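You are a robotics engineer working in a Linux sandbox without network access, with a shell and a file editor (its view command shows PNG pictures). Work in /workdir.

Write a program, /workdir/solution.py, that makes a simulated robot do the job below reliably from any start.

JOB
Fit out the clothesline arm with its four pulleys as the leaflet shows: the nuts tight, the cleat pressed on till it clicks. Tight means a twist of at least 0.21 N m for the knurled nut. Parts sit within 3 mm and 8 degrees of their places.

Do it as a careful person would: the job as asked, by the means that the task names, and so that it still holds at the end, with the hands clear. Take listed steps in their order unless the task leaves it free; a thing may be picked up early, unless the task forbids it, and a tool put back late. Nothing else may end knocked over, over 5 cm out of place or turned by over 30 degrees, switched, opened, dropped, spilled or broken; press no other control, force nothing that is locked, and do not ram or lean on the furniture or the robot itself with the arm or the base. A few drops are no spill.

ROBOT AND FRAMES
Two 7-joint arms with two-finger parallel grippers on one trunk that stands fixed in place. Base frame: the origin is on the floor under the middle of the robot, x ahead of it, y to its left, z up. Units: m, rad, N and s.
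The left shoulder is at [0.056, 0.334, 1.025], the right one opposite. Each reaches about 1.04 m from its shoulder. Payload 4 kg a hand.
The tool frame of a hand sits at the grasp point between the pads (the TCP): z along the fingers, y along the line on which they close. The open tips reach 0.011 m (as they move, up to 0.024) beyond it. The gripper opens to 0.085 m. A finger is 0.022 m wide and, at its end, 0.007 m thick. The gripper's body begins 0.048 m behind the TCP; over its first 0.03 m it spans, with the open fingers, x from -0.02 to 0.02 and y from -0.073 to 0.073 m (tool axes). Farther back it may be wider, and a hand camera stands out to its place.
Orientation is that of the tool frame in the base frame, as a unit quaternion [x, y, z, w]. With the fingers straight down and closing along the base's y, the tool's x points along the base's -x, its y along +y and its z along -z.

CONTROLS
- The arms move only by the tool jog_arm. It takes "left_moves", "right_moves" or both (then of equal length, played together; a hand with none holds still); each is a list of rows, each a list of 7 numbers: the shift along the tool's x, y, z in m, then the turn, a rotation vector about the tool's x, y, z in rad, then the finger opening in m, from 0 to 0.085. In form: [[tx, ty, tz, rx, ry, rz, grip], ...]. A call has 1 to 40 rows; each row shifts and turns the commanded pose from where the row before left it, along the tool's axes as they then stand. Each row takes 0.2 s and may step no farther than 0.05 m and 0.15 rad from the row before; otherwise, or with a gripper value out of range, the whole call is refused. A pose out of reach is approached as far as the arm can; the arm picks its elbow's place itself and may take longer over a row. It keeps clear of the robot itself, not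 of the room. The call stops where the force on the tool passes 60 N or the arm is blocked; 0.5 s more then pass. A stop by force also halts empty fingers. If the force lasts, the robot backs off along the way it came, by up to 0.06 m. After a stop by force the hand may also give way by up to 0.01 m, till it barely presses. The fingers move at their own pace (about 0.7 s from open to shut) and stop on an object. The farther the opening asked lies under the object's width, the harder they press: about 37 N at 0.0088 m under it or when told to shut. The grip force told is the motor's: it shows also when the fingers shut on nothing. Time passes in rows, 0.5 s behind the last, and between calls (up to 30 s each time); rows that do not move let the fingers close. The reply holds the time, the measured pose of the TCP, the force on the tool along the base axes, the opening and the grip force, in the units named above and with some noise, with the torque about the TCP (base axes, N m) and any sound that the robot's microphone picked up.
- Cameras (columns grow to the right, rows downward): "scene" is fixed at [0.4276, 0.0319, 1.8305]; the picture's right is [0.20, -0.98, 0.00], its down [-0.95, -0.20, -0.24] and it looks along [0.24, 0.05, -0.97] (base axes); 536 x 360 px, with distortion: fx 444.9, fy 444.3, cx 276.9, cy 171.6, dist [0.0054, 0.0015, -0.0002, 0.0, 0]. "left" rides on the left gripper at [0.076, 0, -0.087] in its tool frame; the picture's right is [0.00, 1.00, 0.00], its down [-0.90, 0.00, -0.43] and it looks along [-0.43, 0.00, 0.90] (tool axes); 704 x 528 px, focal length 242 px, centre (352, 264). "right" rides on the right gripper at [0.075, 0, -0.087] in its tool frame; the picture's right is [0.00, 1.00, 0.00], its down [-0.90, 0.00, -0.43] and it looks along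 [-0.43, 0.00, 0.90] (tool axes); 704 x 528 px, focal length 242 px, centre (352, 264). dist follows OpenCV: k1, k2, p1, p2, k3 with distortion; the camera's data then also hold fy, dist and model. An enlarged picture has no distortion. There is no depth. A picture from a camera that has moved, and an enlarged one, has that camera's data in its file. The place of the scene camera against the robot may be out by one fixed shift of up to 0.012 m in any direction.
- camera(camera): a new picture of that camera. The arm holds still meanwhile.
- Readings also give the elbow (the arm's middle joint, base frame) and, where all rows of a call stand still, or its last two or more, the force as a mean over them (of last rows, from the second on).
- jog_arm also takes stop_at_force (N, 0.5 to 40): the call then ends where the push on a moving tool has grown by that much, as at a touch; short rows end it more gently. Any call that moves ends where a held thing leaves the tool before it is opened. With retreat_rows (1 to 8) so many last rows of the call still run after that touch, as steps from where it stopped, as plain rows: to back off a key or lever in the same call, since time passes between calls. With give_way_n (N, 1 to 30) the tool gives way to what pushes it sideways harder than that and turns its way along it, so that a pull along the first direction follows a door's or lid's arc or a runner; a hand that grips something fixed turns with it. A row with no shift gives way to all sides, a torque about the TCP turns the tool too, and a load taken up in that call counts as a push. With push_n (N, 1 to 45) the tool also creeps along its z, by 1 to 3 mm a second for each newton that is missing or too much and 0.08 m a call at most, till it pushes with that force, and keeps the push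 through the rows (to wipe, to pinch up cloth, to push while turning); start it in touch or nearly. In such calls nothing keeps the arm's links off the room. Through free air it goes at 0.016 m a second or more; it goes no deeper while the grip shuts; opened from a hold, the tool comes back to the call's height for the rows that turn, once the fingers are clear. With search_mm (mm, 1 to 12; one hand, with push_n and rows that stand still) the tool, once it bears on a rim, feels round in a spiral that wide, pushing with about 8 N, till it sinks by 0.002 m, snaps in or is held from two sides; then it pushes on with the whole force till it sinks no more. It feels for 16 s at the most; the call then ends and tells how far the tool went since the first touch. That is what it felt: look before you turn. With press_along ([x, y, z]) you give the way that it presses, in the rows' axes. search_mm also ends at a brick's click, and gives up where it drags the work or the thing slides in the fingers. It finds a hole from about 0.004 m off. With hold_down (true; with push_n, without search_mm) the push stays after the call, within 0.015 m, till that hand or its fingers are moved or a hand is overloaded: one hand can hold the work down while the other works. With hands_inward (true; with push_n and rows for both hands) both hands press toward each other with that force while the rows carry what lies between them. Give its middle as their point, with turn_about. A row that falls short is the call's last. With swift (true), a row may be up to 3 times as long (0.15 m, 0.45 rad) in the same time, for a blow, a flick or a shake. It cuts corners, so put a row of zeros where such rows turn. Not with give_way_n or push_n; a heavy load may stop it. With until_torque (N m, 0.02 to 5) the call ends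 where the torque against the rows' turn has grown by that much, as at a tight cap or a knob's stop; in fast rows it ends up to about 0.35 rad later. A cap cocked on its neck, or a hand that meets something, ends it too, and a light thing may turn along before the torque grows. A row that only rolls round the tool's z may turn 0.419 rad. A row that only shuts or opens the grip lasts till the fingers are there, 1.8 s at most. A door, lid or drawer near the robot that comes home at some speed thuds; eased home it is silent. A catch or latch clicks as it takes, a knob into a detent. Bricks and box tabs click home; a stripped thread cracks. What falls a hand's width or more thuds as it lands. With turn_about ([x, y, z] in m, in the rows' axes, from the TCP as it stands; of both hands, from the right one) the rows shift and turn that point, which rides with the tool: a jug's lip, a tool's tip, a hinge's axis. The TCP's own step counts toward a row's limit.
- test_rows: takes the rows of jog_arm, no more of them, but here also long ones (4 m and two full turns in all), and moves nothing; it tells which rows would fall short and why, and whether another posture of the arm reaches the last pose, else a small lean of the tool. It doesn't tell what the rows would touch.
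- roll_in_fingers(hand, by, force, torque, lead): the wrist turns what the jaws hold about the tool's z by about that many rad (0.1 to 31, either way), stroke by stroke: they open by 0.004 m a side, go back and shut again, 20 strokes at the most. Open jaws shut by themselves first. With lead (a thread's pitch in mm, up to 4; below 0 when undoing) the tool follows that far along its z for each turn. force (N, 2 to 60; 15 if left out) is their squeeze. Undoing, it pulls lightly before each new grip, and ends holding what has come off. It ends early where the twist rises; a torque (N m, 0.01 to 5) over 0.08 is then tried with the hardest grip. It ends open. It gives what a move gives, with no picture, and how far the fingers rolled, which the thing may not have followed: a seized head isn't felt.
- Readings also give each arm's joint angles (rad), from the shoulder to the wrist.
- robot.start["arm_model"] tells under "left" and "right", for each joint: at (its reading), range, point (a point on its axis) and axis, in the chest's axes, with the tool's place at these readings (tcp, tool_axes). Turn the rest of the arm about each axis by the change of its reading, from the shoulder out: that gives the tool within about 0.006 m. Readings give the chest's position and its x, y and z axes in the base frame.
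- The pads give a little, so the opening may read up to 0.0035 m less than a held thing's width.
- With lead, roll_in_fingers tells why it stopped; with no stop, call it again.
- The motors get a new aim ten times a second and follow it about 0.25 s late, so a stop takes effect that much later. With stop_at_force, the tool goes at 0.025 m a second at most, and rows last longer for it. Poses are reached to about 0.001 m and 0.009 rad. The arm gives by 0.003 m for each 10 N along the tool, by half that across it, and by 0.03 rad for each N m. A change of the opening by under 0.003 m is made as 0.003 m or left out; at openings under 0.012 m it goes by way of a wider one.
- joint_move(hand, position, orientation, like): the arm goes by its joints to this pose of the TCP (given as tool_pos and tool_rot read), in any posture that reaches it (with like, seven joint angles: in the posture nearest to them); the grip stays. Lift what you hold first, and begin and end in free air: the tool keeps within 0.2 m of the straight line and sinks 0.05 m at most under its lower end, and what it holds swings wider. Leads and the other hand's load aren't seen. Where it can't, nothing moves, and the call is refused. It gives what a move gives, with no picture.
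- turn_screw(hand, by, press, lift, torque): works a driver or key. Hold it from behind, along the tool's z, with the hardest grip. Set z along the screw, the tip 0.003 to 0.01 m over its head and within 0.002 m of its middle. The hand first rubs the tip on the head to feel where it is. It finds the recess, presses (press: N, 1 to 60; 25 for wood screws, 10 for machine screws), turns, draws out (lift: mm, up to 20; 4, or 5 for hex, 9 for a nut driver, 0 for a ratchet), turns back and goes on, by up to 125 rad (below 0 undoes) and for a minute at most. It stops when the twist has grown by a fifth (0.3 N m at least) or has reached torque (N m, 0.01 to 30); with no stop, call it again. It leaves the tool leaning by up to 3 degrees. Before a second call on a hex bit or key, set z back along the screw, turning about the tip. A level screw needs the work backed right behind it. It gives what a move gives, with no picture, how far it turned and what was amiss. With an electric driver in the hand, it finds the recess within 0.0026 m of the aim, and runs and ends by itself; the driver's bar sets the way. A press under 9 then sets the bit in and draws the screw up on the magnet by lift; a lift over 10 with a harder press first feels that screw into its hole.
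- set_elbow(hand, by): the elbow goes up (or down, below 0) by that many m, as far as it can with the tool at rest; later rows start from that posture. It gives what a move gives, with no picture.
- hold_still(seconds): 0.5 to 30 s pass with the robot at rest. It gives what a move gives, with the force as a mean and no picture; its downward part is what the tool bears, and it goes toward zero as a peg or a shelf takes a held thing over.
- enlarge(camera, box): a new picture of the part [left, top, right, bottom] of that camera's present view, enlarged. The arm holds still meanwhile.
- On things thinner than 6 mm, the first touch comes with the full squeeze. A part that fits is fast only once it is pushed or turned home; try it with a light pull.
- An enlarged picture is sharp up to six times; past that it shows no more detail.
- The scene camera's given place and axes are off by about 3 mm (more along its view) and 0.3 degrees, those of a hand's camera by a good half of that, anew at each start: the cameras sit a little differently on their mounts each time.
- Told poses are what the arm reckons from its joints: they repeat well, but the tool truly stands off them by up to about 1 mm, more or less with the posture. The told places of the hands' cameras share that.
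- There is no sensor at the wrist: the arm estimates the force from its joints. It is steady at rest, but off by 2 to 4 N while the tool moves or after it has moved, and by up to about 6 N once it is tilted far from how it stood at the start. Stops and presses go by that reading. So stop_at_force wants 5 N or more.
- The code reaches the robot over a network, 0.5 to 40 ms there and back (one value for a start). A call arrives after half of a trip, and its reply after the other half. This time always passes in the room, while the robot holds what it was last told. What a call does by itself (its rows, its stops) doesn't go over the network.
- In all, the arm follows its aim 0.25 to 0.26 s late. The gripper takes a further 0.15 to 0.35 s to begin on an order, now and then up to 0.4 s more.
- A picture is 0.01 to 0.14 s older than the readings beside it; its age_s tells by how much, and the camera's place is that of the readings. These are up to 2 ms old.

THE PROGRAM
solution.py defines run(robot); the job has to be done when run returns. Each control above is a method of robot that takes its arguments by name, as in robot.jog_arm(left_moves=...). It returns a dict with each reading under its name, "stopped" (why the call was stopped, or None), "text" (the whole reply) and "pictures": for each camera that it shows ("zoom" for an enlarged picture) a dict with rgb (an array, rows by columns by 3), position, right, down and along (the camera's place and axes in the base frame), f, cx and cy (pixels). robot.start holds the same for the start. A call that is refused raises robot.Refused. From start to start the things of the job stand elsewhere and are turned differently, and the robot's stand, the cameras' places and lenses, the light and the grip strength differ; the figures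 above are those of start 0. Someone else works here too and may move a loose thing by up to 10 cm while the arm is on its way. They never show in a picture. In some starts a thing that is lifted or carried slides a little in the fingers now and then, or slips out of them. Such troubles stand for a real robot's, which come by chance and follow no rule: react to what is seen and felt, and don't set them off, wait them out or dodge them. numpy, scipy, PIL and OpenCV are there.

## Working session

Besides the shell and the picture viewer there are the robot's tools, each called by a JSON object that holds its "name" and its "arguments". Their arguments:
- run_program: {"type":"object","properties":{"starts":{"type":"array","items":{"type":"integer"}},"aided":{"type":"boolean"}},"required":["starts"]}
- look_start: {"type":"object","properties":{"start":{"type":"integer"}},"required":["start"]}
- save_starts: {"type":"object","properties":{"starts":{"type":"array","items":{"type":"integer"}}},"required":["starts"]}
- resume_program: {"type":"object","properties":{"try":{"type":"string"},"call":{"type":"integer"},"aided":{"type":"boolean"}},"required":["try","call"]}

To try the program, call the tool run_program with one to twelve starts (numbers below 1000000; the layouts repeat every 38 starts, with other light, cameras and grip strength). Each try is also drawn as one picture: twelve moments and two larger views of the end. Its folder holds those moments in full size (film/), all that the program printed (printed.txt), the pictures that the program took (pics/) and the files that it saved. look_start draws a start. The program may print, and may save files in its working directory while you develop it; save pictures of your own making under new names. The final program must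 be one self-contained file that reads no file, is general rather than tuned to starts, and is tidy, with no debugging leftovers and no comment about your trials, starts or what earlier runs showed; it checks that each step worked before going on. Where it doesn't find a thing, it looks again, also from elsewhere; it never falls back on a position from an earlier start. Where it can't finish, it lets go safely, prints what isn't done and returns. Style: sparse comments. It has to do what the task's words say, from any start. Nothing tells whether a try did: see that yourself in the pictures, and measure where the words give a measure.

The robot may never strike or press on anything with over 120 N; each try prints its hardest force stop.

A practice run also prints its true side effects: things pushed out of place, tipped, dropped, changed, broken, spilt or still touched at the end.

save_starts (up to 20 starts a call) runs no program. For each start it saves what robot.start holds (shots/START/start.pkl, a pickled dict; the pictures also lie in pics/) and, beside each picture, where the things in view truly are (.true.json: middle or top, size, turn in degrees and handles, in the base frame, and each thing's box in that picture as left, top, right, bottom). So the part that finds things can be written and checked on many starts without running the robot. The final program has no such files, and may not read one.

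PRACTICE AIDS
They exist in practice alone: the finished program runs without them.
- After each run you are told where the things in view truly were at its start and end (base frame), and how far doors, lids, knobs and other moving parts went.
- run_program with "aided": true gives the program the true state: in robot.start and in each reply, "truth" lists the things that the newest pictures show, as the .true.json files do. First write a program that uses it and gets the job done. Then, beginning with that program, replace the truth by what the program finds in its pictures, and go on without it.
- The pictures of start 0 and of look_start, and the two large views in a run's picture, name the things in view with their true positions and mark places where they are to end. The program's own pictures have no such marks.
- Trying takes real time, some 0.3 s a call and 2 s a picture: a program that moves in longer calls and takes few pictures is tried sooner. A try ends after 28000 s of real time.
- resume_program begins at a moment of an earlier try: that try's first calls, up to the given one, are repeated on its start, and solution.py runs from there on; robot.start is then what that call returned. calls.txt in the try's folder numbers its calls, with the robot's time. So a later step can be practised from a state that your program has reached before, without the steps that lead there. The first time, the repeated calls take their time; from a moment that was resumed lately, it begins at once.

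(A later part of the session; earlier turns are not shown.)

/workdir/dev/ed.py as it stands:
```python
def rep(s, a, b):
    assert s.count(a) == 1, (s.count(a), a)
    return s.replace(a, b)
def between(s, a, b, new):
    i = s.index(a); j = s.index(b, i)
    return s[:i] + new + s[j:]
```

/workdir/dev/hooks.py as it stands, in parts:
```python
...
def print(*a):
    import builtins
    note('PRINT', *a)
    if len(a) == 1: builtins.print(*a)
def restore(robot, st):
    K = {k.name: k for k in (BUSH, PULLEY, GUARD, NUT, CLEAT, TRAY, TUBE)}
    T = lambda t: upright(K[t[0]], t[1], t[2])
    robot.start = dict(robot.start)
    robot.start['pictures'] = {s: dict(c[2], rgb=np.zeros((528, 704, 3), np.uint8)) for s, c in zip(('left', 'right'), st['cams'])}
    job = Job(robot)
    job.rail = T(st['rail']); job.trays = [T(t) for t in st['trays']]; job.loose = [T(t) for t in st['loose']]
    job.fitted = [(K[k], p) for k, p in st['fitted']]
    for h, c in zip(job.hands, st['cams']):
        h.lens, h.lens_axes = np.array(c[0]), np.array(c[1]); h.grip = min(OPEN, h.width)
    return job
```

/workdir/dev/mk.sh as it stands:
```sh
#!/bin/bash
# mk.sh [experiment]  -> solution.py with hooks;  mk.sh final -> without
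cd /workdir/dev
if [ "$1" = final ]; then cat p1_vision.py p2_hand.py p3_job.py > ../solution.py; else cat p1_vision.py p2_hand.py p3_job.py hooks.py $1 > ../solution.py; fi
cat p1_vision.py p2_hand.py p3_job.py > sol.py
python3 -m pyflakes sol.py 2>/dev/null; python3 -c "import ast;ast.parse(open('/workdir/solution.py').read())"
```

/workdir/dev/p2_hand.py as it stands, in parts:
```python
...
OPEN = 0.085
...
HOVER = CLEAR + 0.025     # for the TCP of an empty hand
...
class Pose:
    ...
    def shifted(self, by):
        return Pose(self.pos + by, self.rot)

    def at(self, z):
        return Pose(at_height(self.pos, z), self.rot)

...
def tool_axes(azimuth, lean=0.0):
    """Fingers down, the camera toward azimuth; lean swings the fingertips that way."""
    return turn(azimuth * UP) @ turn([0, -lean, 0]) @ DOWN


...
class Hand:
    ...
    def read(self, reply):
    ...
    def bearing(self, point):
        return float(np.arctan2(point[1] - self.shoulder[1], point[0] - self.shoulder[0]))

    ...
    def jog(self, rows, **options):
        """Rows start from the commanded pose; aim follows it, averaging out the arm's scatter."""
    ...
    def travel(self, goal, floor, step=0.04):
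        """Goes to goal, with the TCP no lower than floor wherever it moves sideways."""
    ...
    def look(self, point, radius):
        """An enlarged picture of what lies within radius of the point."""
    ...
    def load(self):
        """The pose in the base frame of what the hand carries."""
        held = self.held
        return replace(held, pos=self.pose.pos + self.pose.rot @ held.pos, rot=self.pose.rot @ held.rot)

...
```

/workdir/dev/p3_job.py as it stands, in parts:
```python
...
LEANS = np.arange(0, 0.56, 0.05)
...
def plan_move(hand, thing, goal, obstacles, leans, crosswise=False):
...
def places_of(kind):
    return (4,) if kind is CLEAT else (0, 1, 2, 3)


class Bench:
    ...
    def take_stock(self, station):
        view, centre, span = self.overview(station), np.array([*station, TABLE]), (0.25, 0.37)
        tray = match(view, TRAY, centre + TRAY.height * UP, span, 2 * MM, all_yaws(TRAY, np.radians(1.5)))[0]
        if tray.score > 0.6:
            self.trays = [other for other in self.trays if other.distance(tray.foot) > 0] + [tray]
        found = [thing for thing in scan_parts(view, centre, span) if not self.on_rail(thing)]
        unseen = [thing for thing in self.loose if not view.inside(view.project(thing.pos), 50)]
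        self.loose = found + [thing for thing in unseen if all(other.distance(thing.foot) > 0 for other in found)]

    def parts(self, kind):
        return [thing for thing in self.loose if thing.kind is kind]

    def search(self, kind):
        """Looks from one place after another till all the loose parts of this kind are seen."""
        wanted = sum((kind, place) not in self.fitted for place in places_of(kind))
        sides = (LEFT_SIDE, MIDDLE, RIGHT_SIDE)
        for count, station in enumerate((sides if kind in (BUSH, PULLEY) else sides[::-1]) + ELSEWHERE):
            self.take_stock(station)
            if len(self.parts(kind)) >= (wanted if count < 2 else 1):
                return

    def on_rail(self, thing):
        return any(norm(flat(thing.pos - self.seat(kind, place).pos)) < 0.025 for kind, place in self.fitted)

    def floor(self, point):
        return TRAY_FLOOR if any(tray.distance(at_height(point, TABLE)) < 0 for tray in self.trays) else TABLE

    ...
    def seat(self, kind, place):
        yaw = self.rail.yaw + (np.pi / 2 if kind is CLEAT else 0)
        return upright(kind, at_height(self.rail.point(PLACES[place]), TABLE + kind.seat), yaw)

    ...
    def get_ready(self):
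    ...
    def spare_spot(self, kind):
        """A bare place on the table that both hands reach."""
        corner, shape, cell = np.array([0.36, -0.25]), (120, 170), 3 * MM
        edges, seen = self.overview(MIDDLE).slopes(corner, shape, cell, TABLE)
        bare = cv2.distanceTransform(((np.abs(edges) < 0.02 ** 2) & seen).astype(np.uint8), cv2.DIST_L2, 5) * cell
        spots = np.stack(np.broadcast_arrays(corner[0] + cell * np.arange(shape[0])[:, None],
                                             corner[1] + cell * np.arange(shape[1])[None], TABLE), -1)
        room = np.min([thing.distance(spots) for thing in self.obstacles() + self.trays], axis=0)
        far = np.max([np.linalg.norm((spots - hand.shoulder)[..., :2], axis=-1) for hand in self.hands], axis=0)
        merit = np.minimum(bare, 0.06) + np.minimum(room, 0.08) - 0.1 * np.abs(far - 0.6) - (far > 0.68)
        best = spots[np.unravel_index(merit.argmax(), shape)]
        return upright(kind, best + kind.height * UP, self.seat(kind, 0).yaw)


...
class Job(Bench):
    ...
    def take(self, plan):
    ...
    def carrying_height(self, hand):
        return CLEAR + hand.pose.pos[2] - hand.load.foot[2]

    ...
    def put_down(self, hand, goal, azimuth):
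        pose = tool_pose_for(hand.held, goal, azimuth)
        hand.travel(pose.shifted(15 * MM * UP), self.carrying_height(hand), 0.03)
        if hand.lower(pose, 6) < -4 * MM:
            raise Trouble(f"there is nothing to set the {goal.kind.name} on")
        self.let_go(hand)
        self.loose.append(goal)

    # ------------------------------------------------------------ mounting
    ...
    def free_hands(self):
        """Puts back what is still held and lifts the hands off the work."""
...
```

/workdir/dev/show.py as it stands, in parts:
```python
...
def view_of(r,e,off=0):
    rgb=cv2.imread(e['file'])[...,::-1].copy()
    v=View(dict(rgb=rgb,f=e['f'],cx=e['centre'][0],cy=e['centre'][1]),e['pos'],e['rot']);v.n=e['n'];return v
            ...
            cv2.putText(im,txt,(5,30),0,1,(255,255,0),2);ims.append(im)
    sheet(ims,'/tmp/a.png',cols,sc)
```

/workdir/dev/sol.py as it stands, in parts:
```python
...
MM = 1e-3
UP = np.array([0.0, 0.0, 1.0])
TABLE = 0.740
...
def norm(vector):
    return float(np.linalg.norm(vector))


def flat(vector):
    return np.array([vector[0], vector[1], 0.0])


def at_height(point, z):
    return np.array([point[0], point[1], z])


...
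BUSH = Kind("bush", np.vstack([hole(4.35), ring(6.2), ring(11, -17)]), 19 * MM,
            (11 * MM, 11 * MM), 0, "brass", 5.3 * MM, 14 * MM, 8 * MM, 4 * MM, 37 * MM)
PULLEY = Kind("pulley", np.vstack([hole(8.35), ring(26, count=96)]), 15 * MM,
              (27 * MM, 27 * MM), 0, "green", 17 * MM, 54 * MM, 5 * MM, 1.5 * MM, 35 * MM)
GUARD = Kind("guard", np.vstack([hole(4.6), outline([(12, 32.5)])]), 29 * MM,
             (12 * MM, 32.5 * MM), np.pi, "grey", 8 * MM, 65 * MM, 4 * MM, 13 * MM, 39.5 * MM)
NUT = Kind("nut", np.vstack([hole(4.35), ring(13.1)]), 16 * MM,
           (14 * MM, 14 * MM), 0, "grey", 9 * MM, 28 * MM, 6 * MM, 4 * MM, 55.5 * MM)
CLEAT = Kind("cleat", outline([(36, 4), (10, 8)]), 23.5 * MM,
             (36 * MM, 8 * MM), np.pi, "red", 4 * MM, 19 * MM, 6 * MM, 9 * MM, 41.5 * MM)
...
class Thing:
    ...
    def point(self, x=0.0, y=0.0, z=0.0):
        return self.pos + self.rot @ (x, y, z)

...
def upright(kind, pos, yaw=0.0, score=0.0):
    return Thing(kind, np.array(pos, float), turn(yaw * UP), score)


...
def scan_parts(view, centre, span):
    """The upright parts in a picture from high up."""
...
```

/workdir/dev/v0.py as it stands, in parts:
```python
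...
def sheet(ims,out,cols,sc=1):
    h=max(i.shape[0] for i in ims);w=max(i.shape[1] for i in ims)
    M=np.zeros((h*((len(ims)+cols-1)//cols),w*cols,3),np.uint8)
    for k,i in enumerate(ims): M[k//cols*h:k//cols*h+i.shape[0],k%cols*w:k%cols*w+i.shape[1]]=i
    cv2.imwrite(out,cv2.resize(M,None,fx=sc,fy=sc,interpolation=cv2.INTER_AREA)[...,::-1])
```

View /workdir/start0/pics/000_scene.png

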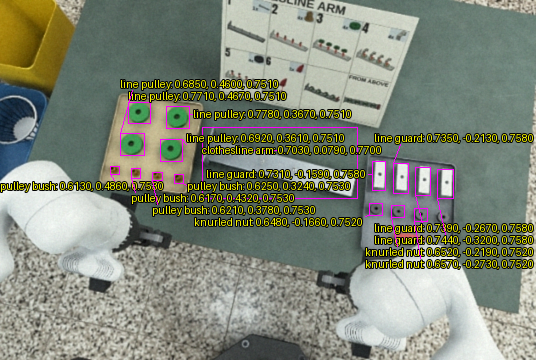

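```bash
cd /workdir/runs; cat > /tmp/s.py <<'E'
import glob,re,collections
S=collections.defaultdict(list)
for f in sorted(glob.glob('0[12][0-9]_start*/notes.txt')):
    seen=set()
    for l in open(f):
        if l.startswith('  stock'):
            for t in eval(l[8:]):
                if t not in seen: seen.add(t); S[t[0]].append((t[3],f[:11],t[1],t[2]))
for k,v in S.items(): print(k,len(v),sorted(v)[:10])
E
python3 /tmp/s.py; python3 -c "
import json
d=json.load(open('/workdir/shots/0/pics/000_right.true.json')); print(str(d)[:900])"
```

```text
tr 148 [(61, '012_start15', 653, 277), (61, '012_start15', 653, 279), (68, '020_start11', 504, 348), (70, '018_start3/', 702, -280), (71, '012_start15', 700, -378), (71, '012_start3/', 706, -282), (72, '012_start15', 696, -378), (72, '012_start3/', 702, -284), (72, '012_start3/', 706, -282), (72, '018_start15', 694, -378)]
gu 278 [(57, '012_start0/', 735, -164), (58, '012_start0/', 740, -218), (60, '012_start0/', 740, -218), (60, '012_start0/', 740, -216), (60, '012_start0/', 741, -218), (62, '012_start0/', 734, -162), (70, '012_start3/', 778, -205), (72, '012_start3/', 778, -205), (73, '012_start3/', 778, -204), (76, '012_start3/', 778, -207)]
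nu 346 [(52, '012_start3/', 687, -307), (60, '020_start8/', 519, -271), (61, '018_start14', 566, -108), (61, '018_start14', 573, -214), (62, '018_start14', 567, -108), (62, '020_start11', 532, -360), (62, '020_start8/', 518, -270), (63, '018_start10', 518, -159), (63, '018_start10', 519, -269), (63, '018_start14', 574, -216)]
cl 87 [(52, '020_start8/', 766, 188), (52, '020_start8/', 766, 189), (52, '020_start8/', 766, 190), (53, '020_start8/', 768, 189), (69, '012_start7/', 456, -238), (70, '012_start3/', 631, -275), (70, '018_start10', 456, -240), (71, '012_start3/', 629, -274), (71, '012_start3/', 630, -275), (72, '012_start3/', 630, -276)]
pu 229 [(59, '012_start0/', 697, 41), (65, '018_start14', 667, 526), (66, '018_start14', 583, 528), (67, '018_start14', 584, 532), (67, '018_start14', 667, 430), (67, '018_start14', 669, 528), (69, '018_start14', 581, 430), (69, '018_start14', 665, 427), (70, '018_start14', 580, 428), (70, '020_start12', 677, 382)]
bu 217 [(59, '020_start11', 422, 268), (62, '020_start11', 422, 375), (63, '020_start1/', 515, 584), (63, '020_start11', 421, 375), (64, '018_start14', 512, 561), (65, '018_start1/', 513, 584), (65, '018_start1/', 515, 584), (65, '018_start14', 514, 564), (65, '020_start1/', 515, 586), (65, '020_start11', 422, 321)]
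{'time_s': 0.0, 'things': [{'name': 'clothesline arm', 'centre': [0.703, 0.079, 0.77], 'size': [0.37, 0.09, 0.06], 'yaw': -93.0, 'tilt': 0, 'foot_top_z': [0.74, 0.8], 'box': [350, 311, 560, 369]}, {'name': 'pulley bush', 'centre': [0.613, 0.486, 0.753], 'size': [0.022, 0.022, 0.019], 'yaw': -86.0, 'tilt': 0, 'foot_top_z': [0.744, 0.763], 'box': [658, 284, 681, 298]}, {'name': 'line pulley', 'centre': [0.771, 0.467, 0.751], 'size': [0.054, 0.054, 0.015], 'yaw': -86.0, 'tilt': 0, 'foot_top_z': [0.744, 0.759], 'box': [602, 343, 636, 366]}, {'name': 'line guard', 'centre': [0.731, -0.159, 0.758], 'size': [0.024, 0.065, 0.029], 'yaw': -85.0, 'tilt': 0, 'foot_top_z': [0.744, 0.773], 'box': [315, 325, 333, 360]}, {'name': 'pulley bush', 'centre': [0.617, 0.432, 0.753], 'size': [0.022, 0.022, 0.019], 'yaw': -86.0, 'tilt': 0, 'foot_top_z': [0.744, 0.763], 'box': [628, 286, 650, 300]}, {'name': 'l
```

```bash
cd /workdir/dev; cat > x11.py <<'E'
def exp(robot):
    import builtins
    job = Job(robot)
    job.get_ready()
    rng = np.random.default_rng(int(abs(job.rail.pos[0]) * 1e6))
    order = [CLEAT, GUARD, NUT, BUSH, GUARD, NUT, BUSH, GUARD, NUT, BUSH, GUARD, NUT, BUSH, PULLEY]
    done = []
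    for kind in order:
        try:
            obstacles = job.obstacles()
            plans = [p for h in job.hands for t in job.parts(kind) for p in plan_move(h, t, t, obstacles, LEANS)]
            if not plans: continue
            plan = min(plans, key=lambda p: p.cost)
            job.take(plan); hand = plan.hand
            height = job.carrying_height(hand)
            start = hand.aim
            target = job.rail.point(rng.uniform(0, 0.24)) - (0.09, 0, 0)
            way = flat(target - start.pos)
            goal = Pose(at_height(start.pos + way, height), start.rot)
            rows = hand.rows([start.at(height)] * 2 + [goal], 0.03)
            k = int(rng.integers(0, max(len(rows) - 3, 2)))
            w = min(OPEN, plan.width + 5 * MM)
            for row in rows[k:]: row[6] = w
            hand.grip = w
            hand.jog(rows); hand.held = None
            share = np.clip((k - 1) / max(1, len(rows) - 4), 0, 1)
            spot = at_height(start.pos + share * way, TABLE)
            pose = Pose(at_height(spot, 0.93), tool_axes(hand.bearing(spot), 0.3))
            hand.travel(pose.shifted(-0.1 * pose.heading), HOVER)
            view = hand.look(spot, 0.09)
            name = {BUSH: 'bush', NUT: 'nut', GUARD: 'guard', CLEAT: 'cleat', PULLEY: 'line pulley'}[kind]
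            known = [t.pos for t in job.parts(kind)] + done
            new = [t for t in SPY.truth if name in t['name'] and all(norm(flat(np.array(t['centre']) - p)) > 0.006 for p in known)]
            done += [np.array(t['centre']) for t in new]
            builtins.print(kind.name, f'{k}/{len(rows)}', view.n, [([int(c * 1e3) for c in t['centre']], t['tilt']) for t in new])
        except Trouble as e:
            builtins.print(kind.name, e); job.free_hands()
DEV = exp
E
./mk.sh x11.py
```

```text
(no output)
```

{"name": "run_program", "arguments": {"starts": [5,8,2,12,0,4], "aided": true}}

```text
start 5: the program ran to its end; ended at 294 s after 178 calls; force stops 0; side effects: none; picture: runs/022_start5/film.png
truly, at the start (base frame, m): clothesline arm middle [0.661, 0.102, 0.77], turned -87.0 degrees; pulley bush middle [0.527, 0.502, 0.753], turned -90.0 degrees; line pulley middle [0.682, 0.47, 0.751], turned -90.0 degrees; line guard middle [0.715, -0.143, 0.758], turned -78.0 degrees; pulley bush middle [0.526, 0.448, 0.753], turned -90.0 degrees; line pulley middle [0.682, 0.37, 0.751], turned -90.0 degrees; line guard middle [0.727, -0.195, 0.758], turned -78.0 degrees; pulley bush middle [0.526, 0.394, 0.753], turned -90.0 degrees; line pulley middle [0.596, 0.47, 0.751], turned -90.0 degrees; line guard middle [0.739, -0.248, 0.758], turned -78.0 degrees; pulley bush middle [0.526, 0.34, 0.753], turned -90.0 degrees; line pulley middle [0.596, 0.37, 0.751], turned -90.0 degrees; line guard middle [0.75, -0.301, 0.758], turned -78.0 degrees; knurled nut middle [0.634, -0.16, 0.752], turned -78.0 degrees; knurled nut middle [0.646, -0.213, 0.752], turned -78.0 degrees; knurled nut middle [0.657, -0.266, 0.752], turned -78.0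 degrees
truly, at the end (base frame, m): clothesline arm middle [0.661, 0.102, 0.77], turned -87.0 degrees; pulley bush middle [0.526, 0.501, 0.753], turned -83.0 degrees; line pulley middle [0.682, 0.47, 0.751], turned -90.0 degrees; line guard middle [0.731, -0.163, 0.758], turned 86.0 degrees; pulley bush middle [0.55, 0.264, 0.75], turned -104.0 degrees; line pulley middle [0.663, 0.338, 0.757], turned -91.0 degrees; line guard middle [0.724, -0.194, 0.758], turned -81.0 degrees; pulley bush middle [0.558, 0.175, 0.75], turned -114.0 degrees; line pulley middle [0.596, 0.47, 0.751], turned -90.0 degrees; line guard middle [0.72, -0.235, 0.758], turned 131.0 degrees; pulley bush middle [0.532, 0.296, 0.75], turned -69.0 degrees; line pulley middle [0.596, 0.37, 0.751], turned -90.0 degrees; line guard middle [0.55, 0.171, 0.754], turned -99.0 degrees; knurled nut middle [0.596, -0.082, 0.754], turned -127.0 degrees; knurled nut middle [0.647, -0.212, 0.752], turned -77.0 degrees; knurled nut middle [0.596, 0.047, 0.748], turned -83.0 degrees
cleat 10/20 54 []
guard 1/18 63 [([720, -234, 758], 180)]
nut 2/14 72 [([647, -212, 752], 0)]
bush 10/15 82 [([558, 175, 750], 0)]
guard 0/13 92 [([731, -163, 758], 180)]
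nut 13/20 101 [([596, 47, 748], 0)]
bush 9/17 111 [([550, 264, 750], 0)]
guard 0/13 121 [([724, -194, 758], 0)]
nut 12/21 130 []
bush 3/18 140 [([526, 501, 753], 0)]
guard 19/23 150 [([550, 171, 754], 0)]
nut 5/11 159 [([596, -82, 754], 90)]
bush 4/13 169 [([532, 296, 750], 0)]
pulley 4/12 178 [([663, 338, 757], 11)]

start 8: the program ran to its end; ended at 289 s after 178 calls; force stops 0; side effects: none; picture: runs/022_start8/film.png
truly, at the start (base frame, m): clothesline arm middle [0.593, 0.145, 0.77], turned -85.0 degrees; pulley bush middle [0.464, 0.551, 0.753], turned -89.0 degrees; line pulley middle [0.62, 0.521, 0.751], turned -89.0 degrees; line guard middle [0.6, -0.109, 0.758], turned -90.0 degrees; pulley bush middle [0.464, 0.497, 0.753], turned -89.0 degrees; line pulley middle [0.621, 0.421, 0.751], turned -89.0 degrees; line guard middle [0.6, -0.163, 0.758], turned -90.0 degrees; pulley bush middle [0.465, 0.443, 0.753], turned -89.0 degrees; line pulley middle [0.534, 0.52, 0.751], turned -89.0 degrees; line guard middle [0.6, -0.217, 0.758], turned -90.0 degrees; pulley bush middle [0.465, 0.389, 0.753], turned -89.0 degrees; line pulley middle [0.535, 0.42, 0.751], turned -89.0 degrees; line guard middle [0.6, -0.271, 0.758], turned -90.0 degrees; knurled nut middle [0.517, -0.109, 0.752], turned -90.0 degrees; knurled nut middle [0.517, -0.163, 0.752], turned -90.0 degrees; knurled nut middle [0.517, -0.217, 0.752], turned -90.0 degrees
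truly, at the end (base frame, m): 
cleat 13/18 53 []
guard 4/15 63 [([585, -46, 759], 46)]
nut 1/17 73 [([517, -163, 752], 0)]
bush 7/11 82 [([485, 322, 750], 0)]
guard 15/19 92 [([487, 175, 752], 90)]
nut 5/16 101 [([516, -173, 768], 0)]
bush 8/13 111 [([470, 278, 749], 101), ([492, 316, 750], 0)]
guard 3/21 121 [([600, -217, 756], 90)]
nut 7/16 131 [([516, -109, 752], 0)]
bush 5/16 140 [([464, 551, 753], 0)]
guard 11/18 150 [([600, -271, 758], 0)]
nut 5/18 159 []
bush 6/11 169 [([465, 389, 753], 0)]
pulley 1/12 178 [([535, 420, 751], 0)]

start 2: the program ran to its end; ended at 294 s after 178 calls; force stops 0; side effects: none; picture: runs/022_start2/film.png
truly, at the start (base frame, m): clothesline arm middle [0.68, 0.046, 0.77], turned -86.0 degrees; pulley bush middle [0.553, 0.454, 0.753], turned -93.0 degrees; line pulley middle [0.708, 0.416, 0.751], turned -93.0 degrees; line guard middle [0.729, -0.214, 0.758], turned -94.0 degrees; pulley bush middle [0.551, 0.4, 0.753], turned -93.0 degrees; line pulley middle [0.703, 0.316, 0.751], turned -93.0 degrees; line guard middle [0.725, -0.268, 0.758], turned -94.0 degrees; pulley bush middle [0.548, 0.346, 0.753], turned -93.0 degrees; line pulley middle [0.622, 0.42, 0.751], turned -93.0 degrees; line guard middle [0.721, -0.322, 0.758], turned -94.0 degrees; pulley bush middle [0.546, 0.292, 0.753], turned -93.0 degrees; line pulley middle [0.617, 0.32, 0.751], turned -93.0 degrees; line guard middle [0.718, -0.376, 0.758], turned -94.0 degrees; knurled nut middle [0.646, -0.208, 0.752], turned -94.0 degrees; knurled nut middle [0.642, -0.262, 0.752], turned -94.0 degrees; knurled nut middle [0.639, -0.316, 0.752], turned -94.0 degrees
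truly, at the end (base frame, m): 
cleat 2/12 54 []
guard 0/18 63 [([725, -215, 758], 0)]
nut 5/11 72 [([565, -194, 758], 90)]
bush 14/20 82 [([552, 402, 753], 0)]
guard 6/17 92 [([724, -268, 758], 0)]
nut 4/13 101 [([642, -317, 752], 0)]
bush 7/17 111 [([548, 346, 753], 0)]
guard 6/15 121 [([721, -322, 758], 0)]
nut 4/15 130 [([646, -209, 752], 0)]
bush 12/18 140 [([553, 454, 753], 0)]
guard 6/20 150 [([718, -376, 758], 0)]
nut 13/20 159 []
bush 4/13 169 [([546, 292, 753], 0)]
pulley 8/14 178 [([703, 316, 751], 0)]

start 12: the program ran to its end; ended at 286 s after 178 calls; force stops 0; side effects: none; picture: runs/022_start12/film.png
truly, at the start (base frame, m): clothesline arm middle [0.619, 0.007, 0.77], turned -89.0 degrees; pulley bush middle [0.521, 0.403, 0.753], turned -86.0 degrees; line pulley middle [0.679, 0.384, 0.751], turned -86.0 degrees; line guard middle [0.666, -0.256, 0.758], turned -92.0 degrees; pulley bush middle [0.525, 0.349, 0.753], turned -86.0 degrees; line pulley middle [0.686, 0.284, 0.751], turned -86.0 degrees; line guard middle [0.664, -0.31, 0.758], turned -92.0 degrees; pulley bush middle [0.529, 0.296, 0.753], turned -86.0 degrees; line pulley middle [0.593, 0.378, 0.751], turned -86.0 degrees; line guard middle [0.662, -0.364, 0.758], turned -92.0 degrees; pulley bush middle [0.533, 0.242, 0.753], turned -86.0 degrees; line pulley middle [0.6, 0.278, 0.751], turned -86.0 degrees; line guard middle [0.659, -0.418, 0.758], turned -92.0 degrees; knurled nut middle [0.583, -0.253, 0.752], turned -92.0 degrees; knurled nut middle [0.581, -0.306, 0.752], turned -92.0 degrees; knurled nut middle [0.579, -0.36, 0.752], turned -92.0 degrees
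truly, at the end (base frame, m): 
cleat 10/15 54 []
guard 3/15 63 [([649, -284, 758], 180), ([664, -318, 758], 0)]
nut 8/19 72 [([567, -53, 748], 180)]
bush 7/12 82 [([530, 188, 750], 0)]
guard 1/21 92 [([676, -270, 758], 180), ([656, -417, 756], 90)]
nut 16/20 101 [([533, 37, 748], 0)]
bush 0/14 111 [([525, 349, 753], 0)]
guard 0/15 121 []
nut 2/13 130 [([583, -248, 752], 0)]
bush 4/11 140 [([541, 203, 754], 63)]
guard 10/14 150 [([661, -364, 758], 0)]
nut 3/16 159 []
bush 1/17 169 [([521, 403, 753], 0)]
pulley 6/17 178 [([600, 278, 751], 0)]

start 0: the program ran to its end; ended at 313 s after 198 calls; force stops 0; side effects: none; picture: runs/022_start0/film.png
truly, at the start (base frame, m): clothesline arm middle [0.703, 0.079, 0.77], turned -93.0 degrees; pulley bush middle [0.613, 0.486, 0.753], turned -86.0 degrees; line pulley middle [0.771, 0.467, 0.751], turned -86.0 degrees; line guard middle [0.731, -0.159, 0.758], turned -85.0 degrees; pulley bush middle [0.617, 0.432, 0.753], turned -86.0 degrees; line pulley middle [0.778, 0.367, 0.751], turned -86.0 degrees; line guard middle [0.735, -0.213, 0.758], turned -85.0 degrees; pulley bush middle [0.621, 0.378, 0.753], turned -86.0 degrees; line pulley middle [0.685, 0.46, 0.751], turned -86.0 degrees; line guard middle [0.739, -0.267, 0.758], turned -85.0 degrees; pulley bush middle [0.625, 0.324, 0.753], turned -86.0 degrees; line pulley middle [0.692, 0.361, 0.751], turned -86.0 degrees; line guard middle [0.744, -0.32, 0.758], turned -85.0 degrees; knurled nut middle [0.648, -0.166, 0.752], turned -85.0 degrees; knurled nut middle [0.652, -0.219, 0.752], turned -85.0 degrees; knurled nut middle [0.657, -0.273, 0.752], turned -85.0 degrees
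truly, at the end (base frame, m): clothesline arm middle [0.703, 0.079, 0.77], turned -93.0 degrees; pulley bush middle [0.616, 0.196, 0.75], turned -60.0 degrees; line pulley middle [0.771, 0.467, 0.751], turned -86.0 degrees; line guard middle [0.7, -0.165, 0.758], turned 110.0 degrees; pulley bush middle [0.603, 0.321, 0.753], turned -43.0 degrees; line pulley middle [0.778, 0.367, 0.751], turned -86.0 degrees; line guard middle [0.731, -0.227, 0.756], turned -100.0 degrees; pulley bush middle [0.615, 0.228, 0.75], turned -40.0 degrees; line pulley middle [0.656, 0.323, 0.762], turned -86.0 degrees; line guard middle [0.654, -0.132, 0.77], turned 166.0 degrees; pulley bush middle [0.625, 0.324, 0.753], turned -86.0 degrees; line pulley middle [0.693, 0.361, 0.751], turned -86.0 degrees; line guard middle [0.67, -0.119, 0.754], turned 91.0 degrees; knurled nut middle [0.64, -0.158, 0.752], turned -74.0 degrees; knurled nut middle [0.652, -0.22, 0.752], turned -91.0 degrees; knurled nut middle [0.654, 0.055, 0.748], turned 175.0 degrees
cleat 15/19 92 []
guard 12/21 101 [([671, -120, 754], 180)]
nut 15/20 110 [([654, 55, 748], 180)]
bush 8/13 120 [([613, 486, 753], 0), ([617, 432, 753], 0), ([615, 228, 750], 0), ([625, 324, 753], 0)]
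guard 6/14 130 [([653, -132, 770], 159)]
nut 2/12 139 [([640, -158, 752], 0), ([652, -220, 752], 0)]
bush 7/15 149 [([603, 321, 752], 101)]
guard 0/14 159 [([731, -227, 756], 90)]
nut the nut is not where it was
bush 12/16 171 [([616, 196, 750], 0)]
guard 1/13 181 [([700, -165, 758], 180)]
nut the nut is not where it was
bush the fingers met something beside the bush
pulley 8/15 198 [([771, 467, 751], 0), ([778, 367, 751], 0), ([656, 323, 762], 25), ([693, 361, 751], 0)]

start 4: the program ran to its end; ended at 287 s after 174 calls; force stops 0; side effects: none; picture: runs/022_start4/film.png
truly, at the start (base frame, m): clothesline arm middle [0.679, 0.052, 0.77], turned -93.0 degrees; pulley bush middle [0.553, 0.451, 0.753], turned -90.0 degrees; line pulley middle [0.709, 0.42, 0.751], turned -90.0 degrees; line guard middle [0.723, -0.211, 0.758], turned -92.0 degrees; pulley bush middle [0.553, 0.397, 0.753], turned -90.0 degrees; line pulley middle [0.709, 0.32, 0.751], turned -90.0 degrees; line guard middle [0.721, -0.265, 0.758], turned -92.0 degrees; pulley bush middle [0.553, 0.343, 0.753], turned -90.0 degrees; line pulley middle [0.623, 0.42, 0.751], turned -90.0 degrees; line guard middle [0.719, -0.319, 0.758], turned -92.0 degrees; pulley bush middle [0.553, 0.289, 0.753], turned -90.0 degrees; line pulley middle [0.623, 0.32, 0.751], turned -90.0 degrees; line guard middle [0.718, -0.373, 0.758], turned -92.0 degrees; knurled nut middle [0.64, -0.209, 0.752], turned -92.0 degrees; knurled nut middle [0.638, -0.263, 0.752], turned -92.0 degrees; knurled nut middle [0.636, -0.317, 0.752], turned -92.0 degrees
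truly, at the end (base frame, m): clothesline arm middle [0.679, 0.052, 0.77], turned -93.0 degrees; pulley bush middle [0.578, 0.221, 0.75], turned -94.0 degrees; line pulley middle [0.709, 0.42, 0.751], turned -90.0 degrees; line guard middle [0.747, -0.021, 0.754], turned -1.0 degrees; pulley bush middle [0.566, 0.287, 0.752], turned 151.0 degrees; line pulley middle [0.661, 0.213, 0.784], turned -91.0 degrees; line guard middle [0.589, -0.018, 0.752], turned 35.0 degrees; pulley bush middle [0.553, 0.343, 0.753], turned -94.0 degrees; line pulley middle [0.623, 0.42, 0.751], turned -90.0 degrees; line guard middle [0.735, -0.324, 0.756], turned -106.0 degrees; pulley bush middle [0.552, 0.29, 0.753], turned -89.0 degrees; line pulley middle [0.623, 0.32, 0.751], turned -90.0 degrees; line guard middle [0.676, -0.276, 0.758], turned 99.0 degrees; knurled nut middle [0.548, 0.042, 0.748], turned -157.0 degrees; knurled nut middle [0.634, -0.226, 0.752], turned -93.0 degrees; knurled nut middle [0.585, -0.207, 0.752], turned -68.0 degrees
cleat 14/19 54 []
guard 9/14 63 [([747, -21, 754], 180)]
nut 4/13 72 [([630, -233, 755], 35)]
bush 7/15 82 [([567, 287, 752], 102)]
guard 11/17 92 [([589, -18, 752], 90)]
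nut 7/15 101 [([585, -207, 752], 180)]
bush 2/16 111 [([553, 343, 753], 0)]
guard 2/15 121 [([732, -317, 756], 90)]
nut 11/15 130 [([548, 42, 748], 0), ([634, -226, 752], 0)]
bush 10/16 140 [([578, 221, 750], 0)]
guard 8/23 150 [([735, -324, 756], 90), ([676, -276, 758], 180)]
nut 12/16 159 []
bush the fingers met something beside the bush
pulley 7/14 174 [([661, 213, 784], 54)]
```

```bash
cd /workdir/dev; cat > t14.py <<'E'
from show import *
ims=[]
for a in sys.argv[3:]:
    run,ns=a.split(':');r,log=load(run)
    for n in map(int,ns.split(',')):
        e=[e for e in log if e['what']=='view' and e['n']==n][0]
        im=view_of(r,e).rgb.copy();cv2.putText(im,f'{run[-3:]}:{n}',(5,30),0,1,(255,255,0),2);ims.append(im)
sheet(ims,'/tmp/a.png',int(sys.argv[1]),float(sys.argv[2]))
E
python3 t14.py 4 0.7 022_start5:54,63,159,178 022_start8:53,63,92,111 022_start2:54,72 022_start12:54,92 022_start0:92,149 022_start4:54,150
```

```text
(no output)
```

View /tmp/a.png

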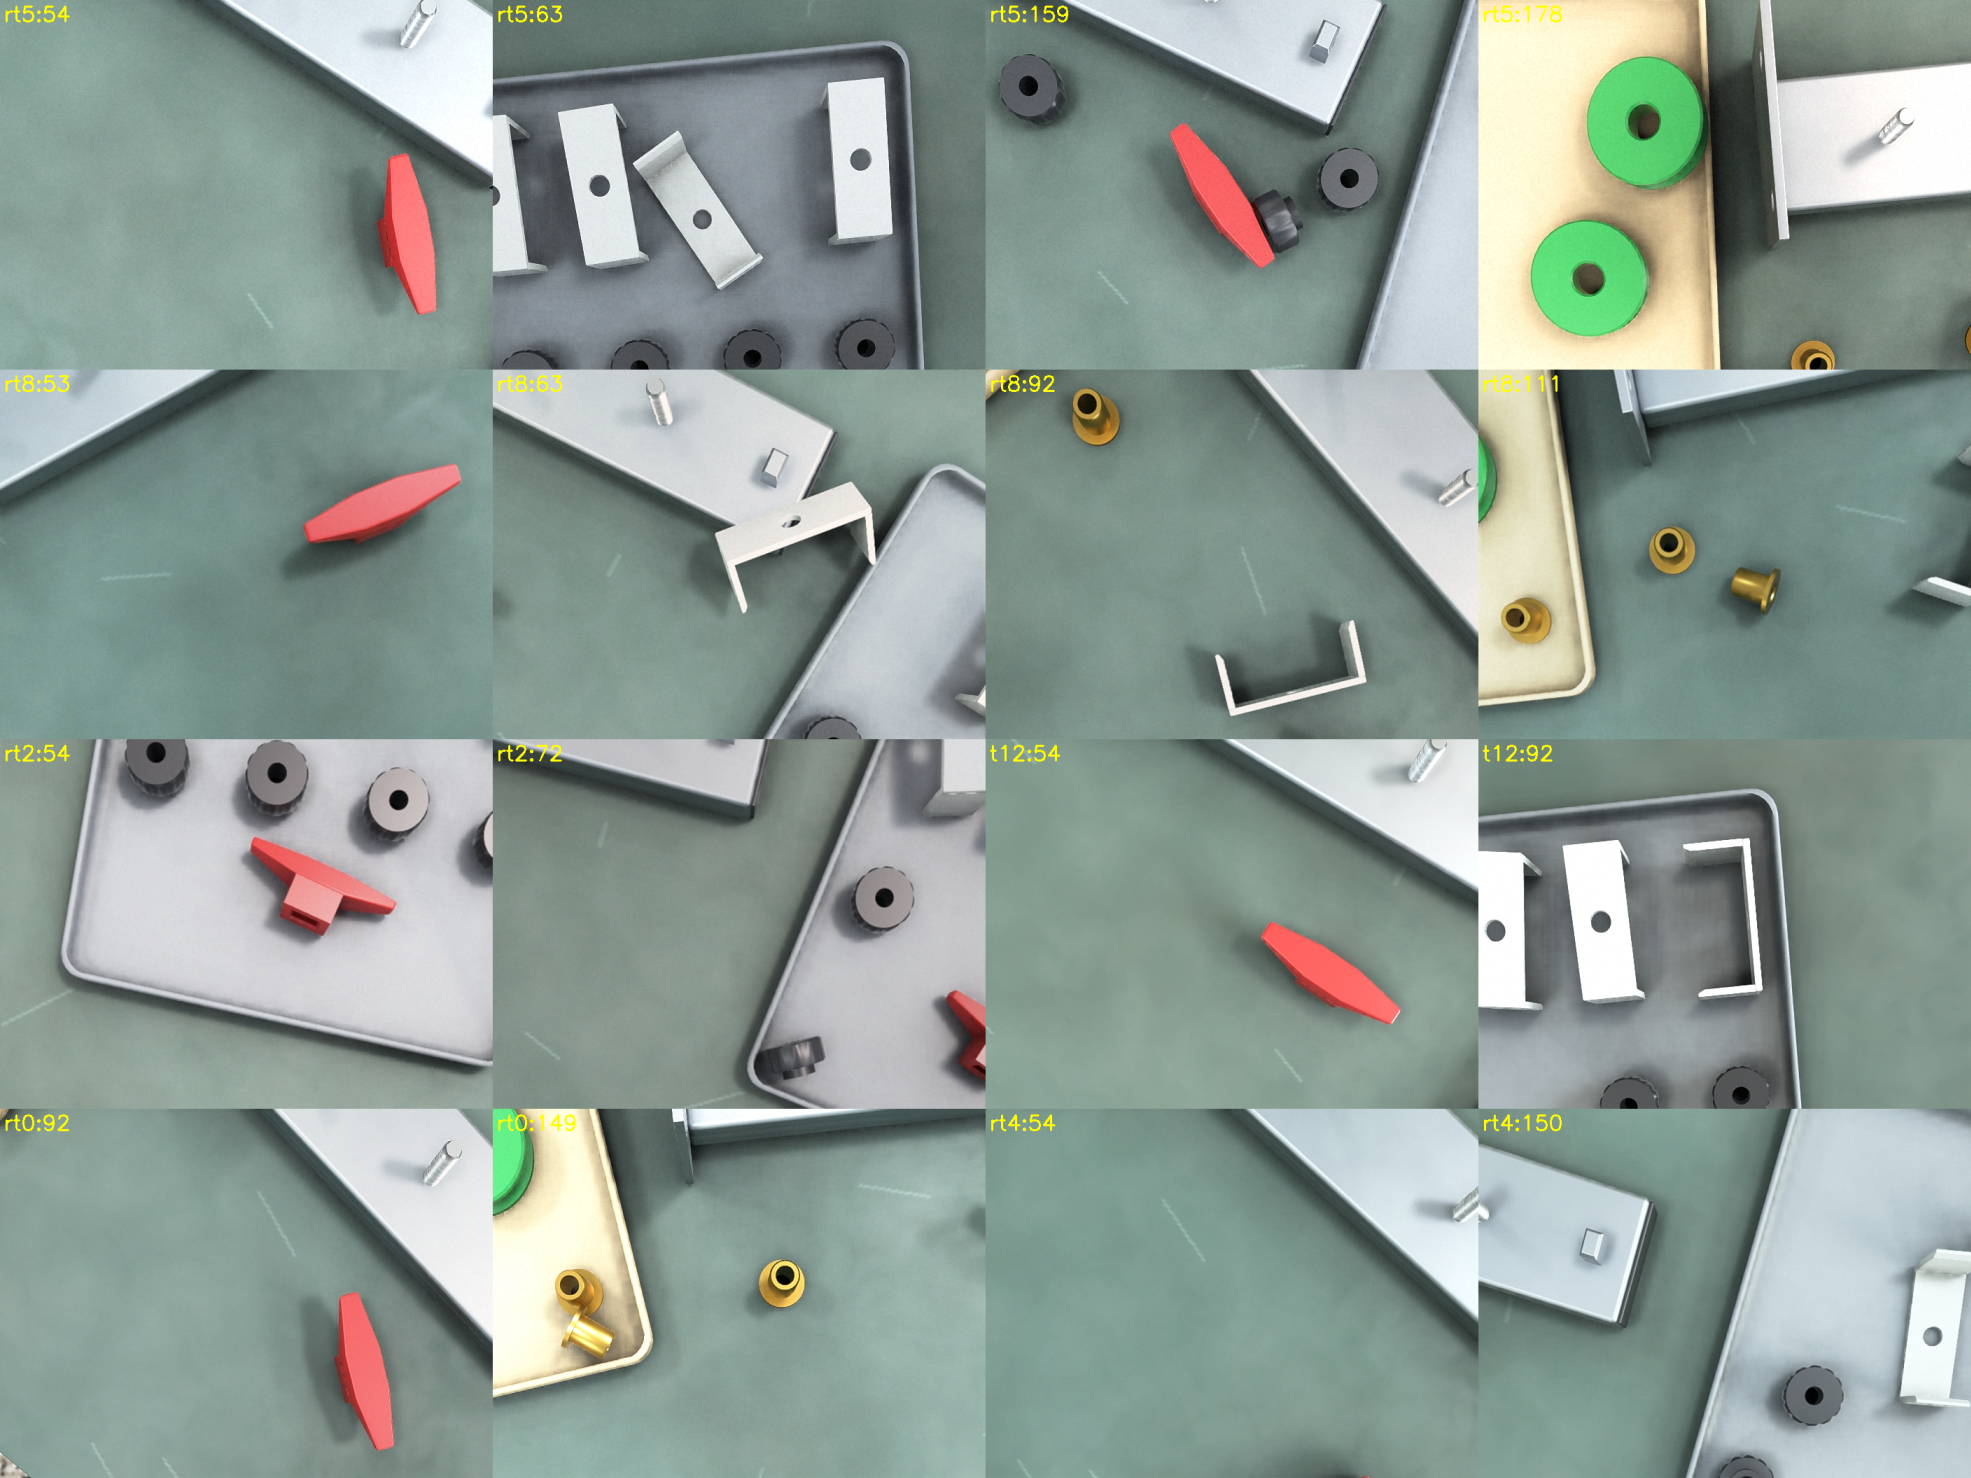

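```bash
cd /workdir/dev; cat > /tmp/e.py <<'E'
import sys; sys.path.insert(0,'/workdir/dev')
from ed import *
s=open('p3_job.py').read()
s=rep(s,'''        found = [thing for thing in scan_parts(view, centre, span) if not self.on_rail(thing)]
''','''        found = [thing for thing in scan_parts(view, centre, span)
                 if not self.on_rail(thing) and (thing.score > 0.58 or self.floor(thing.pos) > TABLE)]
''')
s=rep(s,'''    def parts(self, kind):
        return [thing for thing in self.loose if thing.kind is kind]
''','''    def wanted(self, kind):
        return sum((kind, place) not in self.fitted for place in places_of(kind))

    def parts(self, kind):
        """The likeliest of the loose parts seen, no more than there can be."""
        seen = [thing for thing in self.loose if thing.kind is kind]
        return sorted(seen, key=lambda thing: -thing.score)[:self.wanted(kind)]
''')
s=rep(s,'''        wanted = sum((kind, place) not in self.fitted for place in places_of(kind))
        sides''','''        sides''')
s=rep(s,"(wanted if count < 2 else 1)","(self.wanted(kind) if count < 2 else 1)")
s=rep(s,"        self.loose.append(goal)\n","        self.loose.append(replace(goal, score=1.0))\n") if False else s
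s=rep(s,"return upright(kind, best + kind.height * UP, self.seat(kind, 0).yaw)","return upright(kind, best + kind.height * UP, self.seat(kind, 0).yaw, 1.0)")
open('p3_job.py','w').write(s)
s=open('hooks.py').read()
s=rep(s,"T = lambda t: upright(K[t[0]], t[1], t[2])","T = lambda t: upright(K[t[0]], t[1], t[2], 0.8)")
open('hooks.py','w').write(s)
E
python3 /tmp/e.py; ./mk.sh
```

```text
(no output)
```

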